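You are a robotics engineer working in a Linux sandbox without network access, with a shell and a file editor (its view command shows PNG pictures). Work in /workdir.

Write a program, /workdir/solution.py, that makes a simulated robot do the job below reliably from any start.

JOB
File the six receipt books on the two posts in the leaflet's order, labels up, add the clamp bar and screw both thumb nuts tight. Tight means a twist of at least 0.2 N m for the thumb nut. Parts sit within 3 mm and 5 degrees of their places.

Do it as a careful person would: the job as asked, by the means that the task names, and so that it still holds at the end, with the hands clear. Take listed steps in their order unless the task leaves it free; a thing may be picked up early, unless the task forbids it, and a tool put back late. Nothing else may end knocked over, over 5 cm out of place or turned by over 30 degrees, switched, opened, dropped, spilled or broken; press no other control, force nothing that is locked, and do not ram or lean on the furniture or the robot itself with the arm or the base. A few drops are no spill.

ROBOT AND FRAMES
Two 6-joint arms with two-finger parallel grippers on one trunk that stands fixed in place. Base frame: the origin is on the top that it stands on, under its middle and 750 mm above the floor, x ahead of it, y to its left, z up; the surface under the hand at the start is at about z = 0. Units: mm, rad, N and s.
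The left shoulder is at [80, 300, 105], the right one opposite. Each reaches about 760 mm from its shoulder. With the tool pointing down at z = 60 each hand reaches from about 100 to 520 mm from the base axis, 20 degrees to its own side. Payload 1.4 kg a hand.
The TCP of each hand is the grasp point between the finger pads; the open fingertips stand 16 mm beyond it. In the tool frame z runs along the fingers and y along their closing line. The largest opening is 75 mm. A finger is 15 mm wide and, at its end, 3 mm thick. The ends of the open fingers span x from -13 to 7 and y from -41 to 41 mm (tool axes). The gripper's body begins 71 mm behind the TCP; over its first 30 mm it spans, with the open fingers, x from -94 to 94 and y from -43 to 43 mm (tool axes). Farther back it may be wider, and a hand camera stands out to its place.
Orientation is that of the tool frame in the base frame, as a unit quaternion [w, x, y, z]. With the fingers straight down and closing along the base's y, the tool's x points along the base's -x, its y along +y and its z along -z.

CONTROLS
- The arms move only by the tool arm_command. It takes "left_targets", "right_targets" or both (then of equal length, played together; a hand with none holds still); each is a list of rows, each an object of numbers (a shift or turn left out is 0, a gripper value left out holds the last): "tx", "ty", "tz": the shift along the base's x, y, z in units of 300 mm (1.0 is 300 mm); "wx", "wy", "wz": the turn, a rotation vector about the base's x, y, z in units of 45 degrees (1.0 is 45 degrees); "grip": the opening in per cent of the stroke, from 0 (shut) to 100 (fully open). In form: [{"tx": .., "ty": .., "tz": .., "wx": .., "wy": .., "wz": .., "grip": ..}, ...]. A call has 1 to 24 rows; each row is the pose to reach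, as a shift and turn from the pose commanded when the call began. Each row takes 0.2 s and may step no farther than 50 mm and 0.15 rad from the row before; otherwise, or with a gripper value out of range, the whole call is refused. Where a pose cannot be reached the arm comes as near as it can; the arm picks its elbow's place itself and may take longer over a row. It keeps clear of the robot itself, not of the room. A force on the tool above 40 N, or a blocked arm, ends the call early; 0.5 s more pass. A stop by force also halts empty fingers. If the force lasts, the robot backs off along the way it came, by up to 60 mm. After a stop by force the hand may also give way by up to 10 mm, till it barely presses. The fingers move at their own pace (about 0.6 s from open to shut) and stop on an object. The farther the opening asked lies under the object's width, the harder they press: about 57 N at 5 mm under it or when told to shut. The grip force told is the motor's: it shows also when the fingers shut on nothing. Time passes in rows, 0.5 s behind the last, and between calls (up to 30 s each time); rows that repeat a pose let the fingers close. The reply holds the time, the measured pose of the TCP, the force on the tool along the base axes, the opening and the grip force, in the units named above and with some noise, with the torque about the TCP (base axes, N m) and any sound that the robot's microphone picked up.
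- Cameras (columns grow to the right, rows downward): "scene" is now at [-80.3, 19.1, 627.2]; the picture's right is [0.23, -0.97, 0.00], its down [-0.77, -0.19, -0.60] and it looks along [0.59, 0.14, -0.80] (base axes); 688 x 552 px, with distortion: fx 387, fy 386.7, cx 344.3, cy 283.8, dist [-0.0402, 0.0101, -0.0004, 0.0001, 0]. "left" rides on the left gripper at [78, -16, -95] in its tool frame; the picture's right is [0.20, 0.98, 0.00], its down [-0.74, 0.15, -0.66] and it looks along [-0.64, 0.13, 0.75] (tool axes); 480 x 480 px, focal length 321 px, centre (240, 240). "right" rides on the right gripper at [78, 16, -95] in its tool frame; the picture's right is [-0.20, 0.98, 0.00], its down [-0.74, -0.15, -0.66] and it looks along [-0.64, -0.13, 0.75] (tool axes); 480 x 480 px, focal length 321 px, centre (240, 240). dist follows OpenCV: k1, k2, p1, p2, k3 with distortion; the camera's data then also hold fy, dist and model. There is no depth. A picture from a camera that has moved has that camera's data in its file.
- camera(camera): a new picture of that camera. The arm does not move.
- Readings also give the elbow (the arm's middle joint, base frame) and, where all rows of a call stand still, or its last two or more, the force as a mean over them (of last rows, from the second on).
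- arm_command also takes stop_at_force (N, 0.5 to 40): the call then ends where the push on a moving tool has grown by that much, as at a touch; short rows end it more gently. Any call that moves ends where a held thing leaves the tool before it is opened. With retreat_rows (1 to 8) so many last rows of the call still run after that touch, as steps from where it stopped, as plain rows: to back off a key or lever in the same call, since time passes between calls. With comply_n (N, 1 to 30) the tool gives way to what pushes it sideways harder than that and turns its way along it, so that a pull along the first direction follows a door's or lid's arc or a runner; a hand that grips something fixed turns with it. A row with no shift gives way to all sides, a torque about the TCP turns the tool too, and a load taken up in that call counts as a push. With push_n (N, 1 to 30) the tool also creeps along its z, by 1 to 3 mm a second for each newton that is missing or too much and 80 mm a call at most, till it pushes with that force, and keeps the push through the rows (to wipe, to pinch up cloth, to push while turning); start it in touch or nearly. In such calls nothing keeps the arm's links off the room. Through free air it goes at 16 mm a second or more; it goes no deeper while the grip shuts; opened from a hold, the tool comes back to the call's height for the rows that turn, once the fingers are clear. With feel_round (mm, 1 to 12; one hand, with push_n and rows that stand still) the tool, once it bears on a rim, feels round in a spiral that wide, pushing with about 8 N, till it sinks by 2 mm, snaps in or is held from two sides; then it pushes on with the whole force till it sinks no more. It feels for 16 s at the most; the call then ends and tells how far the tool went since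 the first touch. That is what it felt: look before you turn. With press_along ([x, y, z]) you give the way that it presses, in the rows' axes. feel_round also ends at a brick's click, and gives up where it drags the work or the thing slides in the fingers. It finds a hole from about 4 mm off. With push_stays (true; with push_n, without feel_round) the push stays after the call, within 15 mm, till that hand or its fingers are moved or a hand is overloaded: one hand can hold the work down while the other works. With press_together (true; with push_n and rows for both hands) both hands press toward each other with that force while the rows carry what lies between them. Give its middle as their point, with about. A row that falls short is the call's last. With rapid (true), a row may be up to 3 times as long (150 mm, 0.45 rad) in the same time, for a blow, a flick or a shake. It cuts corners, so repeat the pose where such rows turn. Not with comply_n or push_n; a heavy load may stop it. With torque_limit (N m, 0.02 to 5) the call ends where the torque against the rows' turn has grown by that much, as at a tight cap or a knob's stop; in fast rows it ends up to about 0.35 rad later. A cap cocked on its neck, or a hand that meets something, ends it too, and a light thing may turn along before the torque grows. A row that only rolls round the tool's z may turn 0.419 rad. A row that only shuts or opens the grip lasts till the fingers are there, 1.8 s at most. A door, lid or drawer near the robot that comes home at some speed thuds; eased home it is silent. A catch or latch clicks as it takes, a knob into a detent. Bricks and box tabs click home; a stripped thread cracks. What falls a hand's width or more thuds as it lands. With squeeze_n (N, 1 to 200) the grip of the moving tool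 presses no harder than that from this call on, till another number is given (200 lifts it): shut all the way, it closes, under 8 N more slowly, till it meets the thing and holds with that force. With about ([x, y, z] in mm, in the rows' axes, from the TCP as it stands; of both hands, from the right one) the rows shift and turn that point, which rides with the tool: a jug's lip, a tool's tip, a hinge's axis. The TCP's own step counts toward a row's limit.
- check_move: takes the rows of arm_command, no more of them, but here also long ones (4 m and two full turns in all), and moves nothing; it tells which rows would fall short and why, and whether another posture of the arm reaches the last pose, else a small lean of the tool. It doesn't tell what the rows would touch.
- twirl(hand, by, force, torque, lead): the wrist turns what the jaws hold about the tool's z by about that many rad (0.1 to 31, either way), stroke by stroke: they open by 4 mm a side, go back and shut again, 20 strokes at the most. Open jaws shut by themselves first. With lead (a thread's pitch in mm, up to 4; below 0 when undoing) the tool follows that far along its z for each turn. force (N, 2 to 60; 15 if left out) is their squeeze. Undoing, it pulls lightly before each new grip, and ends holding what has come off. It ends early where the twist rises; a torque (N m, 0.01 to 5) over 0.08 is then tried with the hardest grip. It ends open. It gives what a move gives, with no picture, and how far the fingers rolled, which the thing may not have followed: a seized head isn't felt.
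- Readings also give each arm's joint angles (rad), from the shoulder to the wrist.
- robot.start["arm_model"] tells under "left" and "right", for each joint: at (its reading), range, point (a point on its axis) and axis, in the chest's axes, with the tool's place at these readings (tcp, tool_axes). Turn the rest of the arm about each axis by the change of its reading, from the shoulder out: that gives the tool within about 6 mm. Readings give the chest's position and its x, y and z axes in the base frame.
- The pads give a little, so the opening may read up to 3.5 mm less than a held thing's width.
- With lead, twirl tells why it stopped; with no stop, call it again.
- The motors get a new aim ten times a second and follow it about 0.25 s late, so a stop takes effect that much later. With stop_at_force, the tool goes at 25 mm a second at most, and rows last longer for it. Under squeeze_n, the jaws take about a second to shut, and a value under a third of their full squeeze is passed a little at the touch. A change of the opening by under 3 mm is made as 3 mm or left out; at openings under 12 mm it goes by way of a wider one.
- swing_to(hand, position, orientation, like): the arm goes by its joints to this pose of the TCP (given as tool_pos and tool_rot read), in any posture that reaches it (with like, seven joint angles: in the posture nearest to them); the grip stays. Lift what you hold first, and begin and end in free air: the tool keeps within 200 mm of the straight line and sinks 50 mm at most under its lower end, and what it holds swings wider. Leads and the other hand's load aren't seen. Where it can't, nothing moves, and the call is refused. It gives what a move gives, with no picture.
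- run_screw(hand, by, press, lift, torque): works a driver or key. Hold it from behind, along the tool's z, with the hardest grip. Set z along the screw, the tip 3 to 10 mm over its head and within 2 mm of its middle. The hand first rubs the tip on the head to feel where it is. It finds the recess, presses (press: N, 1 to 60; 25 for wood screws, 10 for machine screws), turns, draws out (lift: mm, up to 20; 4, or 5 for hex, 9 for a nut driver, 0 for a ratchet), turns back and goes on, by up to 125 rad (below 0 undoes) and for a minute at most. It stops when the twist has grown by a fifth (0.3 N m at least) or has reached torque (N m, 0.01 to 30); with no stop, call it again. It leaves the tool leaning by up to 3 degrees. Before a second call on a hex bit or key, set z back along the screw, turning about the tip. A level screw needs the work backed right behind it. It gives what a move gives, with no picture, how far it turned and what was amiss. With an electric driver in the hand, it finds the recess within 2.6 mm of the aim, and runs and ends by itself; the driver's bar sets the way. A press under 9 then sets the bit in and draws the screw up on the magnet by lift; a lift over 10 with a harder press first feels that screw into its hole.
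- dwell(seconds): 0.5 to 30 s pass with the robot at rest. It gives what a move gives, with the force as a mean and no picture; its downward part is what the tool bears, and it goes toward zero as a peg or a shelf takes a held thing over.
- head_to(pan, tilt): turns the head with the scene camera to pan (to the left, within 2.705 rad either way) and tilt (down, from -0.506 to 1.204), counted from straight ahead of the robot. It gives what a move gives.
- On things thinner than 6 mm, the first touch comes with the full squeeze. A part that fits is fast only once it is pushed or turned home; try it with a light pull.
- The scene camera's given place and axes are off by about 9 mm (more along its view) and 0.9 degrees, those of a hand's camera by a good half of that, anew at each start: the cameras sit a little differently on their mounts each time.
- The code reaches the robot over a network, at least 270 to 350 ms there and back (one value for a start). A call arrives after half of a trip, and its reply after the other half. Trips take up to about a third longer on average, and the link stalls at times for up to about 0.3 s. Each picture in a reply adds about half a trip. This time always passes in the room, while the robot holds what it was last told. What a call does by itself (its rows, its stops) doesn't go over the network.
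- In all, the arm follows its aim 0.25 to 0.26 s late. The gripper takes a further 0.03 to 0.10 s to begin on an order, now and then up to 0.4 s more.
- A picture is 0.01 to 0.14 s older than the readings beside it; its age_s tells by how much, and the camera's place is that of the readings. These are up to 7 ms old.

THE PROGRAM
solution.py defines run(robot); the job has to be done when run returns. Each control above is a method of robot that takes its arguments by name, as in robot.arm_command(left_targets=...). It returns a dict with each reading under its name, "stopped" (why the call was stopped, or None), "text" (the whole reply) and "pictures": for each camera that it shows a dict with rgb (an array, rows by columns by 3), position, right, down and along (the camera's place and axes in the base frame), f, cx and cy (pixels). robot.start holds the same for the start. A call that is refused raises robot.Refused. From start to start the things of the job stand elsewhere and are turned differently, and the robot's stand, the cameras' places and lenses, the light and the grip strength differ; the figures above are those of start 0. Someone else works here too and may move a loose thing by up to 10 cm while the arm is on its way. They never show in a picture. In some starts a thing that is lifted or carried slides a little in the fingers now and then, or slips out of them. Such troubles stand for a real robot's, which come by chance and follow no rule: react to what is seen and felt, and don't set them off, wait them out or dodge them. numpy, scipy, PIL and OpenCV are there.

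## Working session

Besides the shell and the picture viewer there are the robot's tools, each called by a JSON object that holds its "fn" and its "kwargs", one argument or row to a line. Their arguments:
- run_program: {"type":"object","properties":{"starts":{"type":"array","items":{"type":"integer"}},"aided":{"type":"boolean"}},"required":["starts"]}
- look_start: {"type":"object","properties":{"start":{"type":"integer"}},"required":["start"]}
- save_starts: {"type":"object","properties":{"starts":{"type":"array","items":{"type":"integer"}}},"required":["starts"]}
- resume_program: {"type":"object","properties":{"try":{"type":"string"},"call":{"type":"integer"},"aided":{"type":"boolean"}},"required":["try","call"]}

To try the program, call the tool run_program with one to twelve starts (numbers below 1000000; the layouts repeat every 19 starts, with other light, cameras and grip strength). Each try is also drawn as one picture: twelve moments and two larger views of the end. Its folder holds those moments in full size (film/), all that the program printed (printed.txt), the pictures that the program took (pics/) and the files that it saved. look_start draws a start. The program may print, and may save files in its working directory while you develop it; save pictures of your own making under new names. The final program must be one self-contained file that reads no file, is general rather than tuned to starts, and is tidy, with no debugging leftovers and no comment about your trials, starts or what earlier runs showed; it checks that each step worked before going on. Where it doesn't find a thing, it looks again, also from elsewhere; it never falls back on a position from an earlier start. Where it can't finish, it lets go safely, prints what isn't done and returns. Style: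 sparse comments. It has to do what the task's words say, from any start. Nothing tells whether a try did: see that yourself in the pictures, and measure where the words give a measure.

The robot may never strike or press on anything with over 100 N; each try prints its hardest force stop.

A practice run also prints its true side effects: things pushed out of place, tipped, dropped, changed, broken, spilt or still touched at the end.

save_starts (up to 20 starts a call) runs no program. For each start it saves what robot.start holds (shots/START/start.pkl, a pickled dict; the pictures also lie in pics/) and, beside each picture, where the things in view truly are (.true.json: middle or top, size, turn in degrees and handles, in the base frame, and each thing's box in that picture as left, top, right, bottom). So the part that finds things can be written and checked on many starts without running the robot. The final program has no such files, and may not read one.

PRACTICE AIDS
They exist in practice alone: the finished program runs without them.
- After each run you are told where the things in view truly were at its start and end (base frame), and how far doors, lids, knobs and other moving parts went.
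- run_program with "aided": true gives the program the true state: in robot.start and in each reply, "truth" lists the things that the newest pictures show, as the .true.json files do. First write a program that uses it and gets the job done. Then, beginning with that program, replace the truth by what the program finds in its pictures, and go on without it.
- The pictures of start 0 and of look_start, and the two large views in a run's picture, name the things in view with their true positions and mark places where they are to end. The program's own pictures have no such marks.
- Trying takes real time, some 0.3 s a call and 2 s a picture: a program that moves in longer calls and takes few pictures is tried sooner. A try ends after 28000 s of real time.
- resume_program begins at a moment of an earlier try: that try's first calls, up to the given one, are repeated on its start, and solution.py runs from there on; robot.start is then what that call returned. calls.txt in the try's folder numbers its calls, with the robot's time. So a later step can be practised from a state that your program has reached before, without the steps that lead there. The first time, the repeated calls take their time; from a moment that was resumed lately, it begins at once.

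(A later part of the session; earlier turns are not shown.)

View /workdir/pics/a.png

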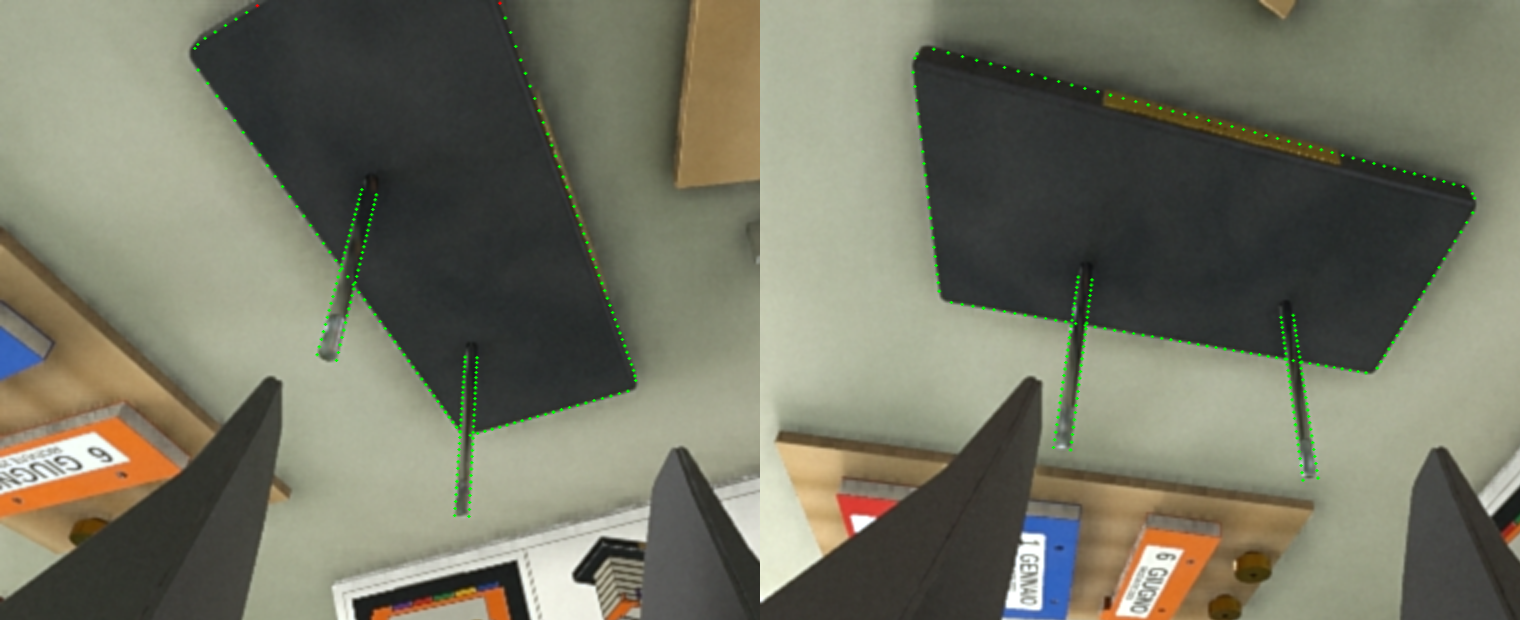

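```bash
cd /workdir; ls; ls src dev runs 2>/dev/null | head -80; wc -l src/*.py; cat src/10_geom.py src/20_arm.py
```

```text
dev
pics
runs
shots
solution.py
src
start0
dev:
cols.py
crop.py
kin0.py
lib0.py
load.py
meas.py
mont.py
rec.py
t1.py
t2.py
t3.py
t4.py
t5.py
t6.py
t7.py
vis0.py

runs:
002_start1
003_start4
004_start6
005_start7

src:
10_geom.py
20_arm.py
30_vision.py
40_parts.py
50_calib.py
   97 src/10_geom.py
  138 src/20_arm.py
  234 src/30_vision.py
   63 src/40_parts.py
   62 src/50_calib.py
  594 total
"""Files six receipt books on a two-post base, adds the clamp bar and tightens both thumb nuts."""
import itertools

import cv2
import numpy as np
from numpy.linalg import norm
from scipy.optimize import least_squares
from scipy.spatial.transform import Rotation

rad = np.radians
X, Y, Z = np.eye(3)


def rot(v):
    return cv2.Rodrigues(np.array(v, float))[0]


def rotvec(R):
    return Rotation.from_matrix(R).as_rotvec()


def pose(p=(0, 0, 0), R=None):
    T = np.eye(4)
    T[:3, 3] = p
    if R is not None:
        T[:3, :3] = R
    return T


def turn(v):
    return pose(R=rot(v))


def inv(T):
    return pose(-T[:3, :3].T @ T[:3, 3], T[:3, :3].T)


def apply(T, P):
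    return np.asarray(P, float) @ T[:3, :3].T + T[:3, 3]


def nudge(x):
    return pose(x[:3], rot(x[3:6]))


def unit(v):
    return v / (norm(v, axis=-1, keepdims=True) + 1e-12)


def ortho(R):
    U, _, V = np.linalg.svd(R)
    return U @ V


def wrap(a):
    return (a + np.pi) % (2 * np.pi) - np.pi


def yaw_of(T):
    return np.arctan2(T[1, 0], T[0, 0])


def tilt_of(T):
    return np.arccos(np.clip(T[2, 2], -1, 1))


def flat(x, y, z, yaw):
    return pose([x, y, z], rot(Z * yaw))


def gap(A, B):
    """Shift and turn, in the outer frame's axes, that take A to B."""
    return np.r_[B[:3, 3] - A[:3, 3], rotvec(B[:3, :3] @ A[:3, :3].T)]


def moved(T, x):
    return pose(T[:3, 3] + x[:3], rot(x[3:6]) @ T[:3, :3])


def raised(T, dz):
    return pose(Z * dz) @ T


def corners(lo, hi):
    return np.array(list(itertools.product(*zip(lo, hi))), float)


DOWN = pose(R=np.diag([-1.0, 1.0, -1.0]))


def downward(p, yaw, pitch=0.0):
    """Tool pose with the camera looking toward yaw; a positive pitch leans the fingers that way."""
    return pose(p) @ turn(Z * yaw) @ turn(-Y * pitch) @ DOWN


class Failed(Exception):
    """A step did not work and may be tried anew."""


JOINTS = [0, 1, 3, 4, 5, 6]
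CAMERA_AT = {'left': [77.7, -16.2, -94.7], 'right': [77.7, 16.2, -94.7]}


class Arm:
    """One arm. Poses are true ones: the readings corrected by the calibration."""

    def __init__(self, robot, side):
        self.robot, self.side = robot, side
        start = robot.start
        model, chest = start['arm_model'][side], np.array(start['chest position'])
        self.home = np.array(model['at'])[JOINTS]
        self.limits = np.array(model['range'])[JOINTS]
        self.points = np.array(model['point'])[JOINTS] + chest
        self.axes = unit(np.array(model['axis'])[JOINTS])
        self.tool = pose(np.array(model['tcp']) + chest, ortho(np.array(model['tool_axes']).T))
        self.foot = self.points[0, :2]
        self.offsets = np.zeros(6)
        self.gain = np.ones(3)
        self.held = None
        self.note(start)
        camera = camera_pose(start['pictures'][side])
        self.given_mount = pose(CAMERA_AT[side], self.read[:3, :3].T @ camera[:3, :3])
        self.mount = self.given_mount.copy()
        self.camera_shifts = [camera[:3, 3] - (self.read @ self.given_mount)[:3, 3]]

    def chain(self, q):
        """Tool pose at these joint angles, and its Jacobian."""
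        T, axes, points = np.eye(4), [], []
        for axis, point, angle in zip(self.axes, self.points, q - self.home):
            axes.append(T[:3, :3] @ axis)
            points.append(apply(T, point))
            R = rot(axis * angle)
            T = T @ pose(point - R @ point, R)
        T, axes = T @ self.tool, np.array(axes)
        return T, np.vstack([np.cross(axes, T[:3, 3] - points).T, axes.T])

    def angles(self, T, q):
        scale = np.array([1, 1, 1, 200, 200, 200])
        for _ in range(16):
            now, J = self.chain(q)
            error, J = gap(now, T) * scale, J * scale[:, None]
            if norm(error) < 0.03:
                return q
            step = np.linalg.solve(J.T @ J + 10 * np.eye(6), J.T @ error)
            q = q + step * min(1, 0.6 / abs(step).max())
        return None

    def solve(self, T, margin=0.03):
        """Joint angles that reach a true pose, or None."""
        x, y = apply(T, [-44, 0, -165])[:2] - self.foot
        azimuth = np.arctan2(y, x)
        if np.hypot(x, y) > 530:
            return None
        across = rot(Z * azimuth) @ Y
        roll = np.arctan2(T[:3, 0] @ across, T[:3, 1] @ across)
        q = self.home.copy()
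        q[0], q[5] = azimuth * np.sign(self.axes[0, 2]), -roll * np.sign(self.axes[5, 2])
        q = self.angles(T, q)
        if q is None:
            return None
        q = q - self.offsets
        return q if self.room(q) > margin else None

    def room(self, q):
        """How far the joints are from their ends and the elbow from straight."""
        return min((q - self.limits[:, 0]).min(), (self.limits[:, 1] - q).min(), (q[2] - 0.35) / 2)

    def reach(self, T, most=50):
        """Joint angles for a pose, with the fingers leaning outward as far as that needs."""
        out = unit(np.r_[T[:2, 3] - self.foot, 0])
        for lean in range(0, most + 1, 3):
            q = self.solve(moved(T, np.r_[0, 0, 0, np.cross(out, Z) * rad(lean)]))
            if q is not None:
                return q
        return None

    def pose_at(self, q):
        return self.chain(q + self.offsets)[0]

    def note(self, reply):
        def get(name):
            return np.array(reply[f'{self.side}_{name}'], float)

        self.read = pose(get('tool_pos'), Rotation.from_quat(np.roll(get('tool_rot'), -1)).as_matrix())
        rough = get('joint angles')[JOINTS]
        fine = self.angles(self.read, rough)
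        self.q = rough if fine is None else fine
        self.opening, self.force = float(get('opening')), get('wrist_force')
        self.reply = reply
        return reply

    @property
    def pose(self):
        return self.pose_at(self.q)

    def rows(self, steps, grip=None, **options):
        """Runs shifts and turns counted from the present command."""
        rows = []
        for step in steps:
            row = dict(zip(('tx', 'ty', 'tz', 'wx', 'wy', 'wz'), np.r_[step[:3] / 300, step[3:] / rad(45)].tolist()))
            if grip is not None:
                row['grip'] = float(np.clip(grip / 0.75, 0, 100))
            rows.append(row)
        return self.note(self.robot.arm_command(**{f'{self.side}_targets': rows}, **options))

    def follow(self, path, speed=40, grip=None, **options):
        """Moves through joint configurations; returns why it was stopped, if it was."""
        poses, last = [], self.q
        for q in path:
            step = gap(self.chain(last)[0], self.chain(q)[0])
            count = int(max(norm(step[:3]) / speed, abs(q - last).max() / 0.1, norm(step[3:]) / 0.12)) + 1
            poses += [self.chain(last + (q - last) * (i + 1) / count)[0] for i in range(count)]
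            last = q
        for i in range(0, len(poses), 24):
            stopped = self.rows([gap(self.read, T) for T in poses[i:i + 24]], grip, **options)['stopped']
            if stopped:
                return stopped
        return None

    def grip(self, opening, **options):
        self.rows([np.zeros(6)], opening, **options)

    def look(self):
        picture = self.robot.camera(camera=self.side)['pictures'][self.side]
        camera = camera_pose(picture)
        self.camera_shifts.append(camera[:3, 3] - (self.read @ self.given_mount)[:3, 3])
        read = pose(-np.median(self.camera_shifts, 0)) @ camera @ inv(self.given_mount)
        q = self.angles(read, self.q)
        if q is not None:
            self.read, self.q = read, q
        return picture


def camera_pose(picture):
    return pose(picture['position'], ortho(np.array([picture[k] for k in ('right', 'down', 'along')]).T))
```

```bash
cd /workdir; cat src/30_vision.py src/40_parts.py src/50_calib.py
```

```text
TABLE_COLOUR = np.array([160.0, 163.0, 140.0])
FINGER_TIP = np.array([6.0, 0.9, 16.0])
FINGER_SECTIONS = [(16, -6, 7, 2.5), (-14, -23, 7, 9), (-62, -75, 8, 30)]


def ramp(x, at, width):
    return np.clip((x - at) / width + 0.5, 0, 1)


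def sample(image, uv):
    uv = np.asarray(uv, np.float32)
    return cv2.remap(image, uv, None, cv2.INTER_LINEAR, borderMode=cv2.BORDER_REPLICATE)


class View:
    """A white-balanced picture with the pose of its camera."""

    def __init__(self, picture, T, gain):
        self.T = T
        self.focal = np.array([picture['f'], picture.get('fy', picture['f'])])
        self.centre = np.array([picture['cx'], picture['cy']]) - 0.5
        self.dist = np.array(picture.get('dist', np.zeros(5)), float)
        self.raw = cv2.GaussianBlur(picture['rgb'].astype(np.float32), (0, 0), 0.6)
        self.size = np.array(self.raw.shape[1::-1])
        self.blocked = np.zeros(self.raw.shape[:2], np.uint8)
        self.solids = []
        self.balance(gain)

    def balance(self, gain):
        self.image = self.raw * np.float32(gain)
        self.hue, self.saturation, self.value = cv2.split(cv2.cvtColor(self.image / 255, cv2.COLOR_RGB2HSV))
        self.maps = {}

    def table_gain(self, mask):
        """The gain that gives the desk top its own colour, from the pixels of mask that may be desk."""
        gain = np.ones(3)
        pixels = self.raw[mask & (self.blocked == 0)][::7]
        for spread in (0.1, 0.05, 0.025):
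            seen = pixels * gain + 1
            off = seen / seen.sum(1, keepdims=True) - TABLE_COLOUR / TABLE_COLOUR.sum()
            desk = (norm(off, axis=1) < spread) & (seen.mean(1) > 90) & (seen.mean(1) < 215)
            if desk.sum() < 300:
                return None
            gain = TABLE_COLOUR / np.median(pixels[desk], 0)
        return gain

    @property
    def eye(self):
        return self.T[:3, 3]

    def project(self, P):
        C = (P - self.eye) @ self.T[:3, :3]
        xy = np.clip(C[..., :2] / np.maximum(C[..., 2:], 1), -20, 20)
        if self.dist.any():
            r2 = np.minimum((xy ** 2).sum(-1, keepdims=True), 3)
            xy = xy * (1 + self.dist[0] * r2 + self.dist[1] * r2 ** 2)
        return xy * self.focal + self.centre

    def visible(self, uv):
        within = ((uv > 3) & (uv < self.size - 4)).all(-1)
        u, v = np.moveaxis(np.clip(np.rint(uv), 0, self.size - 1).astype(int), -1, 0)
        return within & (self.blocked[v, u] == 0)

    def cover(self, P, grow=3):
        hull = cv2.convexHull(np.rint(self.project(P)).astype(np.int32))
        cv2.fillConvexPoly(self.blocked, hull, 1)
        cv2.polylines(self.blocked, [hull], True, 1, 2 * grow + 1)

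    def cover_hand(self, tool, opening, grow=3):
        for side in (-1, 1):
            rings = [corners([x0, opening / 2, z], [x1, opening / 2 + thick, z]) * [1, side, 1]
                     for z, x0, x1, thick in FINGER_SECTIONS]
            for pair in zip(rings, rings[1:]):
                self.cover(apply(tool, np.vstack(pair)), grow)
        self.cover(apply(tool, corners([-90, -62, -90], [14, 62, -60])), grow)

    def tinted(self, hue, width, saturation):
        key = (hue, width, saturation)
        if key not in self.maps:
            off = abs((self.hue - hue + 180) % 360 - 180)
            self.maps[key] = np.float32(ramp(-off, -width, 4) * ramp(self.saturation, saturation, 0.1)
                                        * ramp(self.value, 0.09, 0.06))
        return self.maps[key]

    def dark(self):
        if 'dark' not in self.maps:
            warm = self.image[..., 0] - self.image[..., 2]
            self.maps['dark'] = np.float32(ramp(-self.value, -0.34, 0.14) * ramp(-abs(warm + 4), -22, 12))
        return self.maps['dark']


# An outline is an array of samples: point, tangent, inward direction, and whether the part's colour ends there.

def line(a, b, inward, spacing=3.0, bounds=True):
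    a, b = np.array(a, float), np.array(b, float)
    length = norm(b - a)
    steps = np.linspace(1.5, length - 1.5, max(2, int(length / spacing)))
    rest = np.r_[(b - a) / length, inward, bounds]
    return np.c_[a + np.outer(steps, rest[:3]), np.tile(rest, (len(steps), 1))]


def ring(centre, radius, outward, count=12, bounds=True):
    a = np.arange(count) * 2 * np.pi / count
    N = np.c_[np.cos(a), np.sin(a), 0 * a]
    return np.c_[centre + radius * N, np.cross(Z, N), N * (1 if outward else -1), np.full(count, bounds)]


def rod_side(a, b, radius, eye, toward, spacing=3.0, bounds=True):
    """The outline of a round rod on the side given by toward."""
    a, b = np.array(a, float), np.array(b, float)
    sight = (eye - a) - unit(b - a) * ((eye - a) @ unit(b - a))
    side = unit(np.cross(b - a, sight))
    side *= 1 if side @ toward >= 0 else -1
    lean = min(radius / norm(sight), 0.9)
    out = side * np.sqrt(1 - lean ** 2) + unit(sight) * lean
    return line(a + radius * out, b + radius * out, -out, spacing, bounds)


def box_outline(lo, hi, bevel, eye, spacing=3.0, bounds=True):
    lo, hi = np.array(lo, float) + bevel, np.array(hi, float) - bevel
    edges = []
    for i in range(3):
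        j, k = (i + 1) % 3, (i + 2) % 3
        for sj, sk in itertools.product((-1, 1), repeat=2):
            a, b, toward = lo.copy(), hi.copy(), np.zeros(3)
            a[j] = b[j] = hi[j] if sj > 0 else lo[j]
            a[k] = b[k] = hi[k] if sk > 0 else lo[k]
            toward[j], toward[k] = sj, sk
            if (sj * (eye[j] - a[j]) > bevel) != (sk * (eye[k] - a[k]) > bevel) and hi[i] - lo[i] > 4:
                edges.append(rod_side(a, b, bevel, eye, toward, spacing, bounds))
    return np.vstack(edges)


def behind(P, eye, lo, hi):
    """Which points a box hides from the eye."""
    d = P - eye + 1e-9
    t0, t1 = (np.array(lo) - eye) / d, (np.array(hi) - eye) / d
    enter, leave = np.minimum(t0, t1).max(1), np.maximum(t0, t1).min(1)
    return (enter < leave) & (enter < 1) & (leave > 0)


def outline_in(view, part, T):
    E = part.outline(apply(inv(T), view.eye))
    for S, lo, hi in view.solids:
        E = E[~behind(apply(inv(S) @ T, E[:, :3]), apply(inv(S), view.eye), lo, hi)]
    return E


def across(view, T, E):
    """The samples' pixels and unit normals that point into the part."""
    uv = view.project(apply(T, E[:, :3]))
    t = unit(view.project(apply(T, E[:, :3] + 0.3 * E[:, 3:6])) - uv)
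    n = np.c_[-t[:, 1], t[:, 0]]
    inward = view.project(apply(T, E[:, :3] + 0.3 * E[:, 6:9])) - uv
    return uv, t, n * np.where((inward * n).sum(1) < 0, -1, 1)[:, None]


def search(view, part, poses, span, step, keep=3):
    """The best of these poses, each shifted over the desk, by how well the part's colour fills its outline."""
    colour = part.colour(view)
    grid = np.arange(-span, span + 0.1, step)
    shifts = np.array([[x, y, 0] for x in grid for y in grid])
    scale = view.focal[0] / norm(poses[0][:3, 3] - view.eye)
    soft = cv2.GaussianBlur(colour, (0, 0), max(0.5, 0.35 * step * scale))
    found = []
    for T in poses:
        E = outline_in(view, part, T)
        E = E[E[:, 9] > 0]
        E = E[::max(1, len(E) // 60)]
        if len(E) < 8:
            continue
        n = across(view, T, E)[2] * max(1.2, min(0.7 * step, 3) * scale)
        uv = view.project(apply(T, E[:, :3]) + shifts[:, None])
        score = np.where(view.visible(uv), sample(soft, uv + n) - sample(soft, uv - n), 0.08).mean(1)
        found.append((score.max(), pose(shifts[score.argmax()]) @ T))
    return sorted(found, key=lambda f: -f[0])[:keep]


def find_edges(view, part, T, reach):
    """For each sample of the outline, the likeliest edge within reach pixels and its weight."""
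    E = outline_in(view, part, T)
    uv, t, n = across(view, T, E)
    seen = view.visible(uv)
    E, uv, t, n = E[seen], uv[seen], t[seen], n[seen]
    if not len(E):
        return E, uv, n, np.zeros(0)
    s = np.arange(-reach - 2, reach + 2.1, 0.5)
    grid = uv[:, None] + s[:, None] * n[:, None]
    profile = sum(sample(view.image, grid + a * t[:, None]) for a in (-1, 0, 1)) / 3
    slope = norm(profile[:, 2:] - profile[:, :-2], axis=2)
    colour = sample(part.colour(view), grid)
    ends = np.where(E[:, 9:] > 0, colour[:, 8:] * (1 - 0.9 * colour[:, :-8]), 1)
    score = slope[:, 3:-3] * ends
    best = (score * np.exp(-0.5 * (s[4:-4] / (reach + 0.5)) ** 2)).argmax(1)
    rows = np.arange(len(E))
    peak = slope[rows[:, None], best[:, None] + np.arange(7)]
    peak = np.maximum(peak - 0.55 * peak.max(1, keepdims=True), 0) + 1e-9
    edge = uv + n * (s[4:-4][best] + 0.5 * (peak @ np.arange(-3, 4)) / peak.sum(1))[:, None]
    return E, edge, n, np.clip((score[rows, best] - 4) / 10, 0, 1) * view.visible(edge)


class Fit:
    """A part's pose fitted to the edges in some views.

    prior is a pose, sigma its spread: shifts (mm) and turns (degrees) in the base's axes."""

    PIXEL_NOISE = 0.6

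    def __init__(self, views, part, T, reaches=(8, 5, 3, 2, 2), prior=None, sigma=(30, 30, 10, 10, 10, 20)):
        prior = T if prior is None else prior
        stiffness = np.diag(1 / np.r_[sigma[:3], rad(sigma[3:])] ** 2)
        for reach in reaches:
            found = [(view,) + find_edges(view, part, T, reach) for view in views]
            strength = np.concatenate([f[4] for f in found])
            for i in range(4):
                r, J = map(np.concatenate, zip(*[self.misfit(T, *f[:4]) for f in found]))
                w = strength / (1 + (r / max(0.7, reach / (1 + i))) ** 2) ** 2
                noise = max(self.PIXEL_NOISE, reach / 3) ** 2
                self.information = J.T @ (J * w[:, None]) / noise
                pull = J.T @ (w * r) / noise + stiffness @ gap(prior, T)
                T = moved(T, -np.linalg.solve(self.information + stiffness, pull))
        self.T, self.count = T, len(r)
        self.samples = np.vstack([f[1] for f in found])
        self.agree = strength * (abs(r) < 1.1)
        self.score = self.agree.sum() / max(self.count, 12)

    @staticmethod
    def misfit(T, view, E, edge, n):
        P = apply(T, E[:, :3])
        uv = view.project(P)
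        grad = np.stack([((view.project(P + 0.05 * axis) - uv) * n).sum(1) for axis in (X, Y, Z)], 1) / 0.05
        return ((uv - edge) * n).sum(1), np.c_[grad, np.cross(P - T[:3, 3], grad)]


# Sizes in mm. Each part's frame has its origin in its underside, x along its length and z up.
POST_X, POST_Y, POST_RADIUS, POST_TOP = 40.0, 14.0, 2.5, 103.0
PLATE = 12.0
BOOK = 12.0
BOARD = 8.0


class Book:
    LO, HI = np.array([-75.0, -29, 0]), np.array([75.0, 24, BOOK])

    def __init__(self, index, name, tint):
        self.index, self.name, self.tint = index, f'{name} book', tint
        self.tab = -60.0 + 24 * index
        self.seat = pose([0, 0, PLATE + BOOK * index])
        x, y0, y1, z = 55.5, -19.1, 5.1, BOOK
        front = line([-75, -24, z], [75, -24, z], Y)
        self.face = np.vstack([
            line([-x, y0, z], [x, y0, z], -Y), line([-x, y1, z], [x, y1, z], Y),
            line([-x, y0, z], [-x, y1, z], -X, 2), line([x, y0, z], [x, y1, z], X, 2),
            ring([-POST_X, POST_Y, z], 3.2, True), ring([POST_X, POST_Y, z], 3.2, True),
            line([-75, -24, z], [-75, 24, z], X), line([75, -24, z], [75, 24, z], -X),
            front[abs(front[:, 0] - self.tab) > 18]])

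    def colour(self, view):
        return view.tinted(*self.tint)

    def outline(self, eye):
        z = 0 if eye[1] > 24 else BOOK
        return np.vstack([self.face, line([-75, 24, z], [75, 24, z], -Y)])


class Base:
    name = 'base'
    LO, HI = np.array([-95.0, -45, 0]), np.array([95.0, 45, PLATE])
    BEVEL = 3.0

    def __init__(self):
        self.filed = 0

    @property
    def stack_top(self):
        return PLATE + BOOK * min(self.filed, 6)

    def colour(self, view):
        return view.dark()

    def outline(self, eye):
        edges = [box_outline(self.LO, self.HI, self.BEVEL, eye, 4)]
        for x in (-POST_X, POST_X):
            a, b = [x, POST_Y, self.stack_top + 6], [x, POST_Y, POST_TOP - 1]
            side = np.cross(Z, eye - a)
            edges += [rod_side(a, b, POST_RADIUS, eye, s * side, 3, False) for s in (-1, 1)]
        E = np.vstack(edges)
        if self.filed:
            E = E[~behind(E[:, :3], eye, Book.LO + [-2, -2, PLATE], [77, 26, self.stack_top + 1])]
        return E


BOOKS = [Book(i, name, tint) for i, (name, tint) in enumerate([
    ('January', (219, 22, 0.35)), ('February', (47, 10, 0.57)), ('March', (139, 30, 0.3)),
    ('April', (3, 11, 0.45)), ('May', (268, 24, 0.22)), ('June', (24, 9, 0.6))])]


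def finger_tips(views, opening, tool_in_camera):
    """Pixels of both finger tips: what stays dark while the background changes."""
    bright = np.sort([view.image.sum(2) for view in views], 0)[-2]
    view, tips = views[0], []
    for side in (-1, 1):
        P = apply(tool_in_camera, (FINGER_TIP + Y * opening / 2) * [1, side, 1])
        u, v = np.rint(P[:2] / P[2] * view.focal + view.centre).astype(int)
        patch = cv2.resize(bright[v - 60:v + 60, u - 60:u + 60], None, fx=4, fy=4, interpolation=cv2.INTER_LINEAR)
        dark = patch < np.median(patch[:120]) * 0.72
        labels = cv2.connectedComponents(dark.astype(np.uint8))[1]
        rows, columns = np.nonzero(labels == np.bincount(labels[-1][dark[-1]], minlength=2)[1:].argmax() + 1)
        if len(rows) < 2000 or rows.min() < 8:
            return None
        top = rows < rows.min() + 10
        tips.append([u - 60 + (columns[top].mean() - 1.5) / 4, v - 60 + (rows.min() - 2) / 4])
    return (np.array(tips) - view.centre) / view.focal


def calibrate(arm, sightings, tips, opening):
    """Fits the joint offsets and the camera mount to sightings of things that stood still.

    A sighting is (part, joint angles, part's pose in the camera frame, covariance in the camera's axes)."""
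    parts = list(dict.fromkeys(s[0] for s in sightings))
    first = [next(arm.pose_at(q) @ arm.mount @ seen for p, q, seen, _ in sightings if p is part) for part in parts]
    play = np.diag(np.r_[[0.5] * 3, [rad(0.15)] * 3] ** 2)
    weights = [np.linalg.cholesky(np.linalg.inv(s[3] + play)).T for s in sightings]
    spread = np.r_[rad([0.5, 1.5, 1.5, 2, 2, 2]), 6, 6, 6, rad([0.6] * 3)]
    ends = (FINGER_TIP + Y * opening / 2) * [[1, -1, 1], [1, 1, 1]]

    def residuals(x):
        mount = arm.given_mount @ nudge(x[6:12])
        places = [moved(T, x[12 + 6 * i:18 + 6 * i]) for i, T in enumerate(first)]
        cameras = {id(q): inv(arm.chain(q + x[:6])[0] @ mount) for q in {id(s[1]): s[1] for s in sightings}.values()}
        r = [x[:12] / spread]
        for (part, q, seen, _), W in zip(sightings, weights):
            r.append(softened(W @ gap(seen, cameras[id(q)] @ places[parts.index(part)]), 3))
        for part, T in zip(parts, places):
            height, level = T[2, 3] - (BOARD if isinstance(part, Book) else 0), T[:2, 2] / rad(0.2)
            r.append(softened(np.r_[level, height / 0.7], 2) if isinstance(part, Book) else np.r_[level, height / 0.7])
        if tips is not None:
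            P = apply(inv(mount), ends)
            r.append((P[:, :2] / P[:, 2:] - tips).ravel() / 0.002)
        return np.concatenate(r)

    scale = np.r_[spread, np.tile([5, 5, 5, 0.02, 0.02, 0.02], len(parts))]
    x = least_squares(residuals, np.zeros(len(scale)), x_scale=scale, max_nfev=25).x
    arm.offsets, arm.mount = x[:6], arm.given_mount @ nudge(x[6:12])
    return {part: moved(T, x[12 + 6 * i:18 + 6 * i]) for i, (part, T) in enumerate(zip(parts, first))}


def softened(r, limit):
    """Residuals scaled so that a stray measurement has little pull."""
    size = r @ r / limit ** 2 + 1e-12
    return r * np.sqrt(np.log1p(size) / size)


def sighting(part, q, view, fit):
    R = np.kron(np.eye(2), view.T[:3, :3])
    covariance = np.linalg.inv(fit.information + np.diag([1e-3] * 3 + [1] * 3))
    return part, q, inv(view.T) @ fit.T, R.T @ covariance @ R
```

```bash
cd /workdir; cat dev/load.py dev/rec.py dev/t7.py dev/t6.py; cat solution.py | tail -90
```

```text
import glob,pickle,json,re,time
for _f in sorted(glob.glob('/workdir/src/*.py')): exec(compile(open(_f).read(),_f,'exec'))
np.set_printoptions(linewidth=200,suppress=True,precision=2)
deg=np.degrees
def unpack(r):
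    for p in r.get('pictures',{}).values():
        if p['rgb'].ndim<3: p['rgb']=cv2.imdecode(p['rgb'],1)
    return r
def loadlog(run):
    st,log=pickle.load(open(glob.glob(f'/workdir/runs/{run}*/log.pkl')[0],'rb'))
    return unpack(st),[(n,k,unpack(r)) for n,k,r in log]
class Fake:
    def __init__(s,st): s.start=st
    def camera(s,camera): return s.next
def replay(run):
    """yields (call number, arm, picture) with arm state updated"""
    st,log=loadlog(run);rb=Fake(st);arms={h:Arm(rb,h) for h in('left','right')};out=[]
    for i,(n,k,r) in enumerate(log):
        if n=='camera':
            c=k['camera']
            if c=='scene': out.append((i,c,None,None,r['pictures'][c]))
            else:
                rb.next=r;p=arms[c].look();out.append((i,c,arms[c].q.copy(),arms[c].opening,p))
        elif 'left_tool_pos' in r:
            for a in arms.values():a.note(r)
    return arms,out
def draw(view,part,T,im=None,S=2,col=(0,255,0)):
    if im is None:
        im=cv2.resize(np.clip(view.image,0,255).astype(np.uint8)[...,::-1],None,fx=S,fy=S,interpolation=cv2.INTER_CUBIC)
    E=outline_in(view,part,T);uv=view.project(apply(T,E[:,:3]));ok=view.visible(uv)
    for (u,v),o in zip(uv,ok): cv2.circle(im,(int(((u+.5)*S-.5)*8),int(((v+.5)*S-.5)*8)),8,col if o else (0,0,255),-1,cv2.LINE_AA,3)
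    return im
def show(T): return f'({T[0,3]:.1f},{T[1,3]:.1f},{T[2,3]:.1f}) yaw {deg(yaw_of(T)):.1f} up {deg(T[:2,2])}'
def tile(ims,cols,name='/workdir/pics/a.png'):
    H=max(i.shape[0] for i in ims);W=max(i.shape[1] for i in ims)
    ims=[cv2.copyMakeBorder(i,0,H-i.shape[0],0,W-i.shape[1],0) for i in ims]
    while len(ims)%cols: ims.append(ims[0]*0)
    cv2.imwrite(name,np.vstack([np.hstack(ims[i:i+cols]) for i in range(0,len(ims),cols)]))


import pickle
class Rec:
    def __init__(s, robot):
        s._r = robot; s.start = robot.start; s.Refused = robot.Refused; s.log = []; s.truth = {}
    def __getattr__(s, name):
        f = getattr(s._r, name)
        def call(**kw):
            rep = f(**kw); s.log.append((name, kw, rep))
            return rep
        return call
    def save(s):
        def pack(r):
            r = dict(r); r['pictures'] = {c: {**p, 'rgb': cv2.imencode('.png', p['rgb'])[1]} for c, p in r.get('pictures', {}).items()}
            return r
        pickle.dump((pack(s.start), [(n, k, pack(r)) for n, k, r in s.log]), open('log.pkl', 'wb'))
exec(open('/workdir/dev/load.py').read())
arms,pics=replay('005');cal=pickle.load(open('/tmp/cal5.pkl','rb'))
base=Base();obs=[];ims=[]
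for h,arm in arms.items():
    arm.offsets,arm.mount,g,T0=cal[h]
    for i,_,q,o,pic in pics:
        if _!=h or i not in(39,42,45,48,79,82,85,88):continue
        v=View(pic,arm.pose_at(q)@arm.mount,g);v.balance(v.table_gain(np.ones((480,480),bool)));v.cover_hand(arm.pose_at(q),o)
        f=Fit([v],base,T0,(5,3,3,2));obs.append((v,f.T))
        if i in(39,42,82):ims.append(draw(v,base,f.T)[:620,:760])
tile(ims[:2],2)
def mk(g):
    global POST_Y,POST_TOP,POST_RADIUS,POST_X
    b=Base();b.HI=np.array([95,g[0],g[1]]);b.LO=np.array([-95,-g[0],0.]);b.BEVEL=g[2];POST_Y=g[3];POST_RADIUS=g[4];POST_X=g[5];return b
g=np.array([45,12,3,14,2.5,40.])
for it in range(6):
    b=mk(g);F=[(v,T,)+find_edges(v,b,T,3) for v,T in obs]
    def res(x):
        b=mk(x[:6]);r=[]
        for k,(v,T,E,e,n,w) in enumerate(F):
            T1=moved(T,x[6+6*k:12+6*k]);E1=b.outline(apply(inv(T),v.eye))
            j=np.argmin(norm(E[:,None,:3]-E1[None,:,:3],axis=2)+5*norm(E[:,None,3:9]-E1[None,:,3:9],axis=2),1)
            P=E1[j,:3]+E1[j,3:6]*((E[:,:3]-E1[j,:3])*E1[j,3:6]).sum(1)[:,None]
            r.append(((v.project(apply(T1,P))-e)*n).sum(1)*np.sqrt(w))
        return np.concatenate(r)
    s=least_squares(res,np.r_[g,np.zeros(6*len(F))],loss='cauchy',f_scale=.4,x_scale='jac',max_nfev=10);g=s.x[:6]
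    obs=[(v,moved(T,s.x[6+6*k:12+6*k])) for k,(v,T) in enumerate(obs)];print(g,np.median(abs(s.fun)))
for v,T in obs:print(show(T))
exec(open('/workdir/dev/load.py').read())
arms,pics=replay('005')
tru={BOOKS[0]:(362,-282,-94),BOOKS[1]:(411,181,-113),BOOKS[2]:(254,242,-110),BOOKS[3]:(277,-272,-97),BOOKS[4]:(332,211,-108),BOOKS[5]:(444,-291,-98)}
G={b:flat(x-2.5*np.sin(rad(a)),y+2.5*np.cos(rad(a)),8,rad(a)) for b,(x,y,a) in tru.items()};base=Base();G[base]=flat(438,-21,0,rad(176))
allv={}
for h,arm in arms.items():
    P=[p for p in pics if p[1]==h and p[3]>70][:12];views=[]
    for i,_,q,o,pic in P:
        v=View(pic,arm.pose_at(q)@arm.mount,np.ones(3));views.append(v)
    gs=[v.table_gain(np.ones((480,480),bool)) for v in views];print(np.array([g for g in gs if g is not None]).T);g=np.median([g for g in gs if g is not None],0)
    for v in views:v.balance(g)
    tips=finger_tips(views,75,inv(arm.mount));print(tips*321.2+239.5)
    for rnd in range(2):
        S=[];t0=time.time()
        for (i,_,q,o,pic),v in zip(P,views):
            v.T=arm.pose_at(q)@arm.mount;v.blocked[:]=0;v.cover_hand(arm.pose_at(q),o,3 if rnd else 15)
            for part,T in G.items():
                E=outline_in(v,part,T)
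                if v.visible(v.project(apply(T,E[:,:3]))).mean()<.6 or norm(T[:3,3]-v.eye)>330:continue
                c=search(v,part,[T@turn(Z*rad(a)) for a in(-4,0,4)],27,3,1)
                f=Fit([v],part,c[0][1])
                if rnd:print(i,part.name,round(c[0][0],2),round(f.score,2),f.count,show(f.T))
                if f.score>.6:S.append(sighting(part,q,v,f))
        t1=time.time();pl=calibrate(arm,S,tips if 0 else None,75);print(h,len(S),t1-t0,time.time()-t1,deg(arm.offsets),gap(arm.given_mount,arm.mount)*[1,1,1,57.3,57.3,57.3])
    for p,T in pl.items():print('  ',p.name,show(T),show(G[p]))
    for s,t in zip((-1,1),tips):
        d=arm.mount[:3,:3]@np.r_[t,1];print('  tip',arm.mount[:3,3]+d*(16-arm.mount[2,3])/d[2])
    allv[h]=(arm.offsets,arm.mount,g,pl[base])
pickle.dump(allv,open('/tmp/cal5.pkl','wb'))
            count = int(max(norm(step[:3]) / speed, abs(q - last).max() / 0.1, norm(step[3:]) / 0.12)) + 1
            poses += [self.chain(last + (q - last) * (i + 1) / count)[0] for i in range(count)]
            last = q
        for i in range(0, len(poses), 24):
            stopped = self.rows([gap(self.read, T) for T in poses[i:i + 24]], grip, **options)['stopped']
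            if stopped:
                return stopped
        return None

    def grip(self, opening, **options):
        self.rows([np.zeros(6)], opening, **options)

    def look(self):
        picture = self.robot.camera(camera=self.side)['pictures'][self.side]
        camera = camera_pose(picture)
        self.camera_shifts.append(camera[:3, 3] - (self.read @ self.given_mount)[:3, 3])
        read = pose(-np.median(self.camera_shifts, 0)) @ camera @ inv(self.given_mount)
        q = self.angles(read, self.q)
        if q is not None:
            self.read, self.q = read, q
        return picture


def camera_pose(picture):
    return pose(picture['position'], ortho(np.array([picture[k] for k in ('right', 'down', 'along')]).T))


import pickle
class Rec:
    def __init__(s, robot):
        s._r = robot; s.start = robot.start; s.Refused = robot.Refused; s.log = []; s.truth = {}
    def __getattr__(s, name):
        f = getattr(s._r, name)
        def call(**kw):
            rep = f(**kw); s.log.append((name, kw, rep))
            return rep
        return call
    def save(s):
        def pack(r):
            r = dict(r); r['pictures'] = {c: {**p, 'rgb': cv2.imencode('.png', p['rgb'])[1]} for c, p in r.get('pictures', {}).items()}
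            return r
        pickle.dump((pack(s.start), [(n, k, pack(r)) for n, k, r in s.log]), open('log.pkl', 'wb'))

def run(robot):
    robot = Rec(robot)
    L, R = Arm(robot, 'left'), Arm(robot, 'right')
    def go(a, T, grip=None):
        q = a.reach(T)
        if q is None: print('unreachable', T[:3, 3]); return False
        s = a.follow([q], grip=grip); s = a.follow([q])
        print(a.side, np.round(T[:3, 3]), np.round(gap(T, a.pose)[:3], 1), np.round(np.degrees(gap(T, a.pose)[3:]), 1), s, len(robot.log))
        return True
    def aim(a, P, yaw, pitch, dist):
        T = downward([0, 0, 0], rad(yaw), rad(pitch))
        c = T @ a.mount; d = c[:3, :3] @ unit(np.array([0, -0.3, 1]))
        T = pose(np.array(P) - d * dist - c[:3, 3]) @ T
        if go(a, T): a.look()
    try:
        go(L, downward([140, 500, 150], rad(68))); go(R, downward([140, -500, 150], rad(-68)))
        robot.camera(camera='scene')
        robot.head_to(pan=0.0, tilt=1.0); robot.camera(camera='scene')
        # start 7
        go(L, downward([340, 250, 150], rad(0)))
        for yaw, pitch in ((-20, 0), (-100, 0), (60, 0), (-20, -15)):
            aim(L, [332, 211, 20], yaw, pitch, 210)
        for yaw, pitch, d in ((-20, 10, 170), (-100, 0, 150), (60, 0, 150), (-20, 30, 150)):
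            aim(L, [513, 130, 8], yaw, pitch, d)
        go(L, downward([380, 150, 160], rad(-30)))
        for yaw, pitch, d in ((-40, 10, 260), (-90, 10, 260), (0, 15, 260), (-60, 35, 290)):
            aim(L, [438, -21, 30], yaw, pitch, d)
        go(L, downward([300, 300, 150], rad(0)))
        go(R, downward([340, -250, 150], rad(0)))
        for yaw, pitch in ((0, 0), (-90, 0), (90, 0), (0, -15)):
            aim(R, [362, -282, 20], yaw, pitch, 210)
        for yaw, pitch, d in ((0, 15, 150), (80, 0, 150), (0, 40, 160)):
            aim(R, [511, -263, 16], yaw, pitch, d)
        go(R, downward([380, -150, 160], rad(30)))
        for yaw, pitch, d in ((40, 10, 260), (90, 10, 260), (0, 15, 260), (60, 35, 290)):
            aim(R, [438, -21, 30], yaw, pitch, d)
        go(R, downward([220, -130, 130], rad(60)))
        for g in (75, 48, 25, 0):
            R.grip(g); R.look()
        R.grip(75)
        go(R, downward([220, -60, 60], rad(0)))
        go(L, downward([220, 130, 130], rad(-90), rad(30))); L.look()
        go(R, downward([220, -60, 60], rad(90))); L.look()
        for g in (48, 25, 0):
            L.grip(g); L.look()
    finally:
        robot.save()
```

View /workdir/start0/pics/000_scene.png

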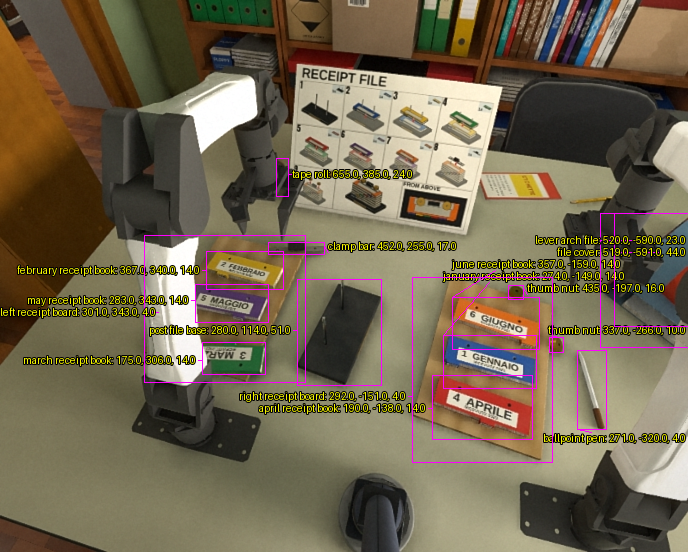

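```bash
cd /workdir; ls runs/005_start7 runs/005_start7/pics | head -70; cat dev/crop.py dev/mont.py; python3 -c "
import json
d=json.load(open('shots/7/pics/000_scene.true.json'))
print(json.dumps(d)[:3000])"
```

```text
runs/005_start7:
calls.txt
film
film.png
log.pkl
pics
printed.txt
solution.py

runs/005_start7/pics:
000_left.json
000_left.png
000_right.json
000_right.png
000_scene.json
000_scene.png
006_scene.json
006_scene.png
008_scene.json
008_scene.png
014_left.json
014_left.png
018_left.json
018_left.png
023_left.json
023_left.png
027_left.json
027_left.png
031_left.json
031_left.png
035_left.json
035_left.png
040_left.json
040_left.png
044_left.json
044_left.png
050_left.json
050_left.png
054_left.json
054_left.png
058_left.json
058_left.png
062_left.json
062_left.png
070_right.json
070_right.png
074_right.json
074_right.png
079_right.json
079_right.png
083_right.json
083_right.png
086_right.json
086_right.png
090_right.json
090_right.png
093_right.json
093_right.png
100_right.json
100_right.png
103_right.json
103_right.png
107_right.json
107_right.png
110_right.json
110_right.png
115_right.json
115_right.png
117_right.json
117_right.png
import sys,cv2,numpy as np
# usage: crop.py out cols size file,x,y,r ...
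out,cols,sz=sys.argv[1],int(sys.argv[2]),int(sys.argv[3])
ims=[]
for a in sys.argv[4:]:
    f,x,y,r=a.split(',');x,y,r=int(x),int(y),int(r)
    im=cv2.copyMakeBorder(cv2.imread(f),r,r,r,r,0)[y:y+2*r,x:x+2*r]
    ims.append(cv2.resize(im,(sz,sz),interpolation=cv2.INTER_CUBIC))
while len(ims)%cols: ims.append(ims[0]*0)
cv2.imwrite(out,np.vstack([np.hstack(ims[i:i+cols]) for i in range(0,len(ims),cols)]))
import sys,cv2,numpy as np
# usage: mont.py out cols scale files...
out,cols,sc=sys.argv[1],int(sys.argv[2]),float(sys.argv[3])
ims=[]
for f in sys.argv[4:]:
    im=cv2.imread(f); im=cv2.resize(im,None,fx=sc,fy=sc,interpolation=cv2.INTER_CUBIC if sc>1 else cv2.INTER_AREA)
    cv2.putText(im,f.split('/')[-1][:-4],(4,14),0,0.5,(0,255,255),1); ims.append(im)
H=max(i.shape[0] for i in ims);W=max(i.shape[1] for i in ims)
ims=[cv2.copyMakeBorder(i,0,H-i.shape[0],0,W-i.shape[1],0) for i in ims]
while len(ims)%cols: ims.append(ims[0]*0)
cv2.imwrite(out,np.vstack([np.hstack(ims[i:i+cols]) for i in range(0,len(ims),cols)]))
{"time_s": 0.0, "things": [{"name": "post file base", "centre": [438.0, -21.0, 51.0], "size": [190.0, 90.0, 103.0], "yaw": 176.0, "tilt": 0, "foot_top_z": [0.0, 103.0], "box": [345, 205, 397, 293]}, {"name": "january receipt book", "centre": [362.0, -282.0, 14.0], "size": [150.0, 53.0, 12.0], "yaw": -94.0, "tilt": 0, "foot_top_z": [8.0, 20.0], "box": [467, 269, 552, 301]}, {"name": "february receipt book", "centre": [411.0, 181.0, 14.0], "size": [150.0, 53.0, 12.0], "yaw": -113.0, "tilt": 0, "foot_top_z": [8.0, 20.0], "box": [236, 235, 312, 280]}, {"name": "march receipt book", "centre": [254.0, 242.0, 14.0], "size": [150.0, 53.0, 12.0], "yaw": -110.0, "tilt": 0, "foot_top_z": [8.0, 20.0], "box": [184, 297, 269, 350]}, {"name": "april receipt book", "centre": [277.0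, -272.0, 14.0], "size": [150.0, 53.0, 12.0], "yaw": -97.0, "tilt": 0, "foot_top_z": [8.0, 20.0], "box": [469, 304, 559, 343]}, {"name": "may receipt book", "centre": [332.0, 211.0, 14.0], "size": [150.0, 53.0, 12.0], "yaw": -108.0, "tilt": 0, "foot_top_z": [8.0, 20.0], "box": [211, 266, 293, 311]}, {"name": "june receipt book", "centre": [444.0, -291.0, 14.0], "size": [150.0, 53.0, 12.0], "yaw": -98.0, "tilt": 0, "foot_top_z": [8.0, 20.0], "box": [467, 237, 545, 270]}, {"name": "clamp bar", "centre": [513.0, 130.0, 8.0], "size": [120.0, 18.0, 20.0], "yaw": -109.0, "tilt": 99, "foot_top_z": [-2.0, 18.0], "box": [277, 215, 328, 237]}, {"name": "thumb nut", "centre": [511.0, -263.0, 16.0], "size": [25.0, 25.0, 15.0], "yaw": -96.0, "tilt": 0, "foot_top_z": [8.0, 23.0], "box": [480, 221, 494, 233]}, {"name": "thumb nut", "centre": [503.0, -332.0, 16.0], "size": [25.0, 25.0, 15.0], "yaw": -96.0, "tilt": 0, "foot_top_z": [8.0, 23.0], "box": [515, 225, 527, 237]}, {"name": "right receipt board", "centre": [379.0, -284.0, 4.0], "size": [200.0, 300.0, 8.0], "yaw": -96.0, "tilt": 0, "foot_top_z": [0.0, 8.0], "box": [454, 220, 572, 360]}, {"name": "left receipt board", "centre": [349.0, 205.0, 4.0], "size": [200.0, 300.0, 8.0], "yaw": -111.0, "tilt": 0, "foot_top_z": [0.0, 8.0], "box": [167, 218, 335, 371]}, {"name": "ballpoint pen", "centre": [321.0, -470.0, 4.0], "size": [139.0, 8.0, 9.0], "yaw": -172.0, "tilt": 30, "foot_top_z": [-2.0, 10.0], "box": [594, 280, 608, 307]}, {"name": "tape roll", "centre": [705.0, 235.0, 24.0], "size": [92.0, 88.0, 48.0], "yaw": 180.0, "tilt": 0, "foot_top_z": [0.0, 48.0], "box": [249, 141, 290, 182]}, {"name": "receipt file leaflet", "centre": [740.0, -45.0, 133.0], "size": [420.0, 193.0, 265.0], "yaw": -90.0, "tilt": 0, "foot_top_z": [0.0, 265.0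], "box": [290, 40, 496, 190]}]}
```

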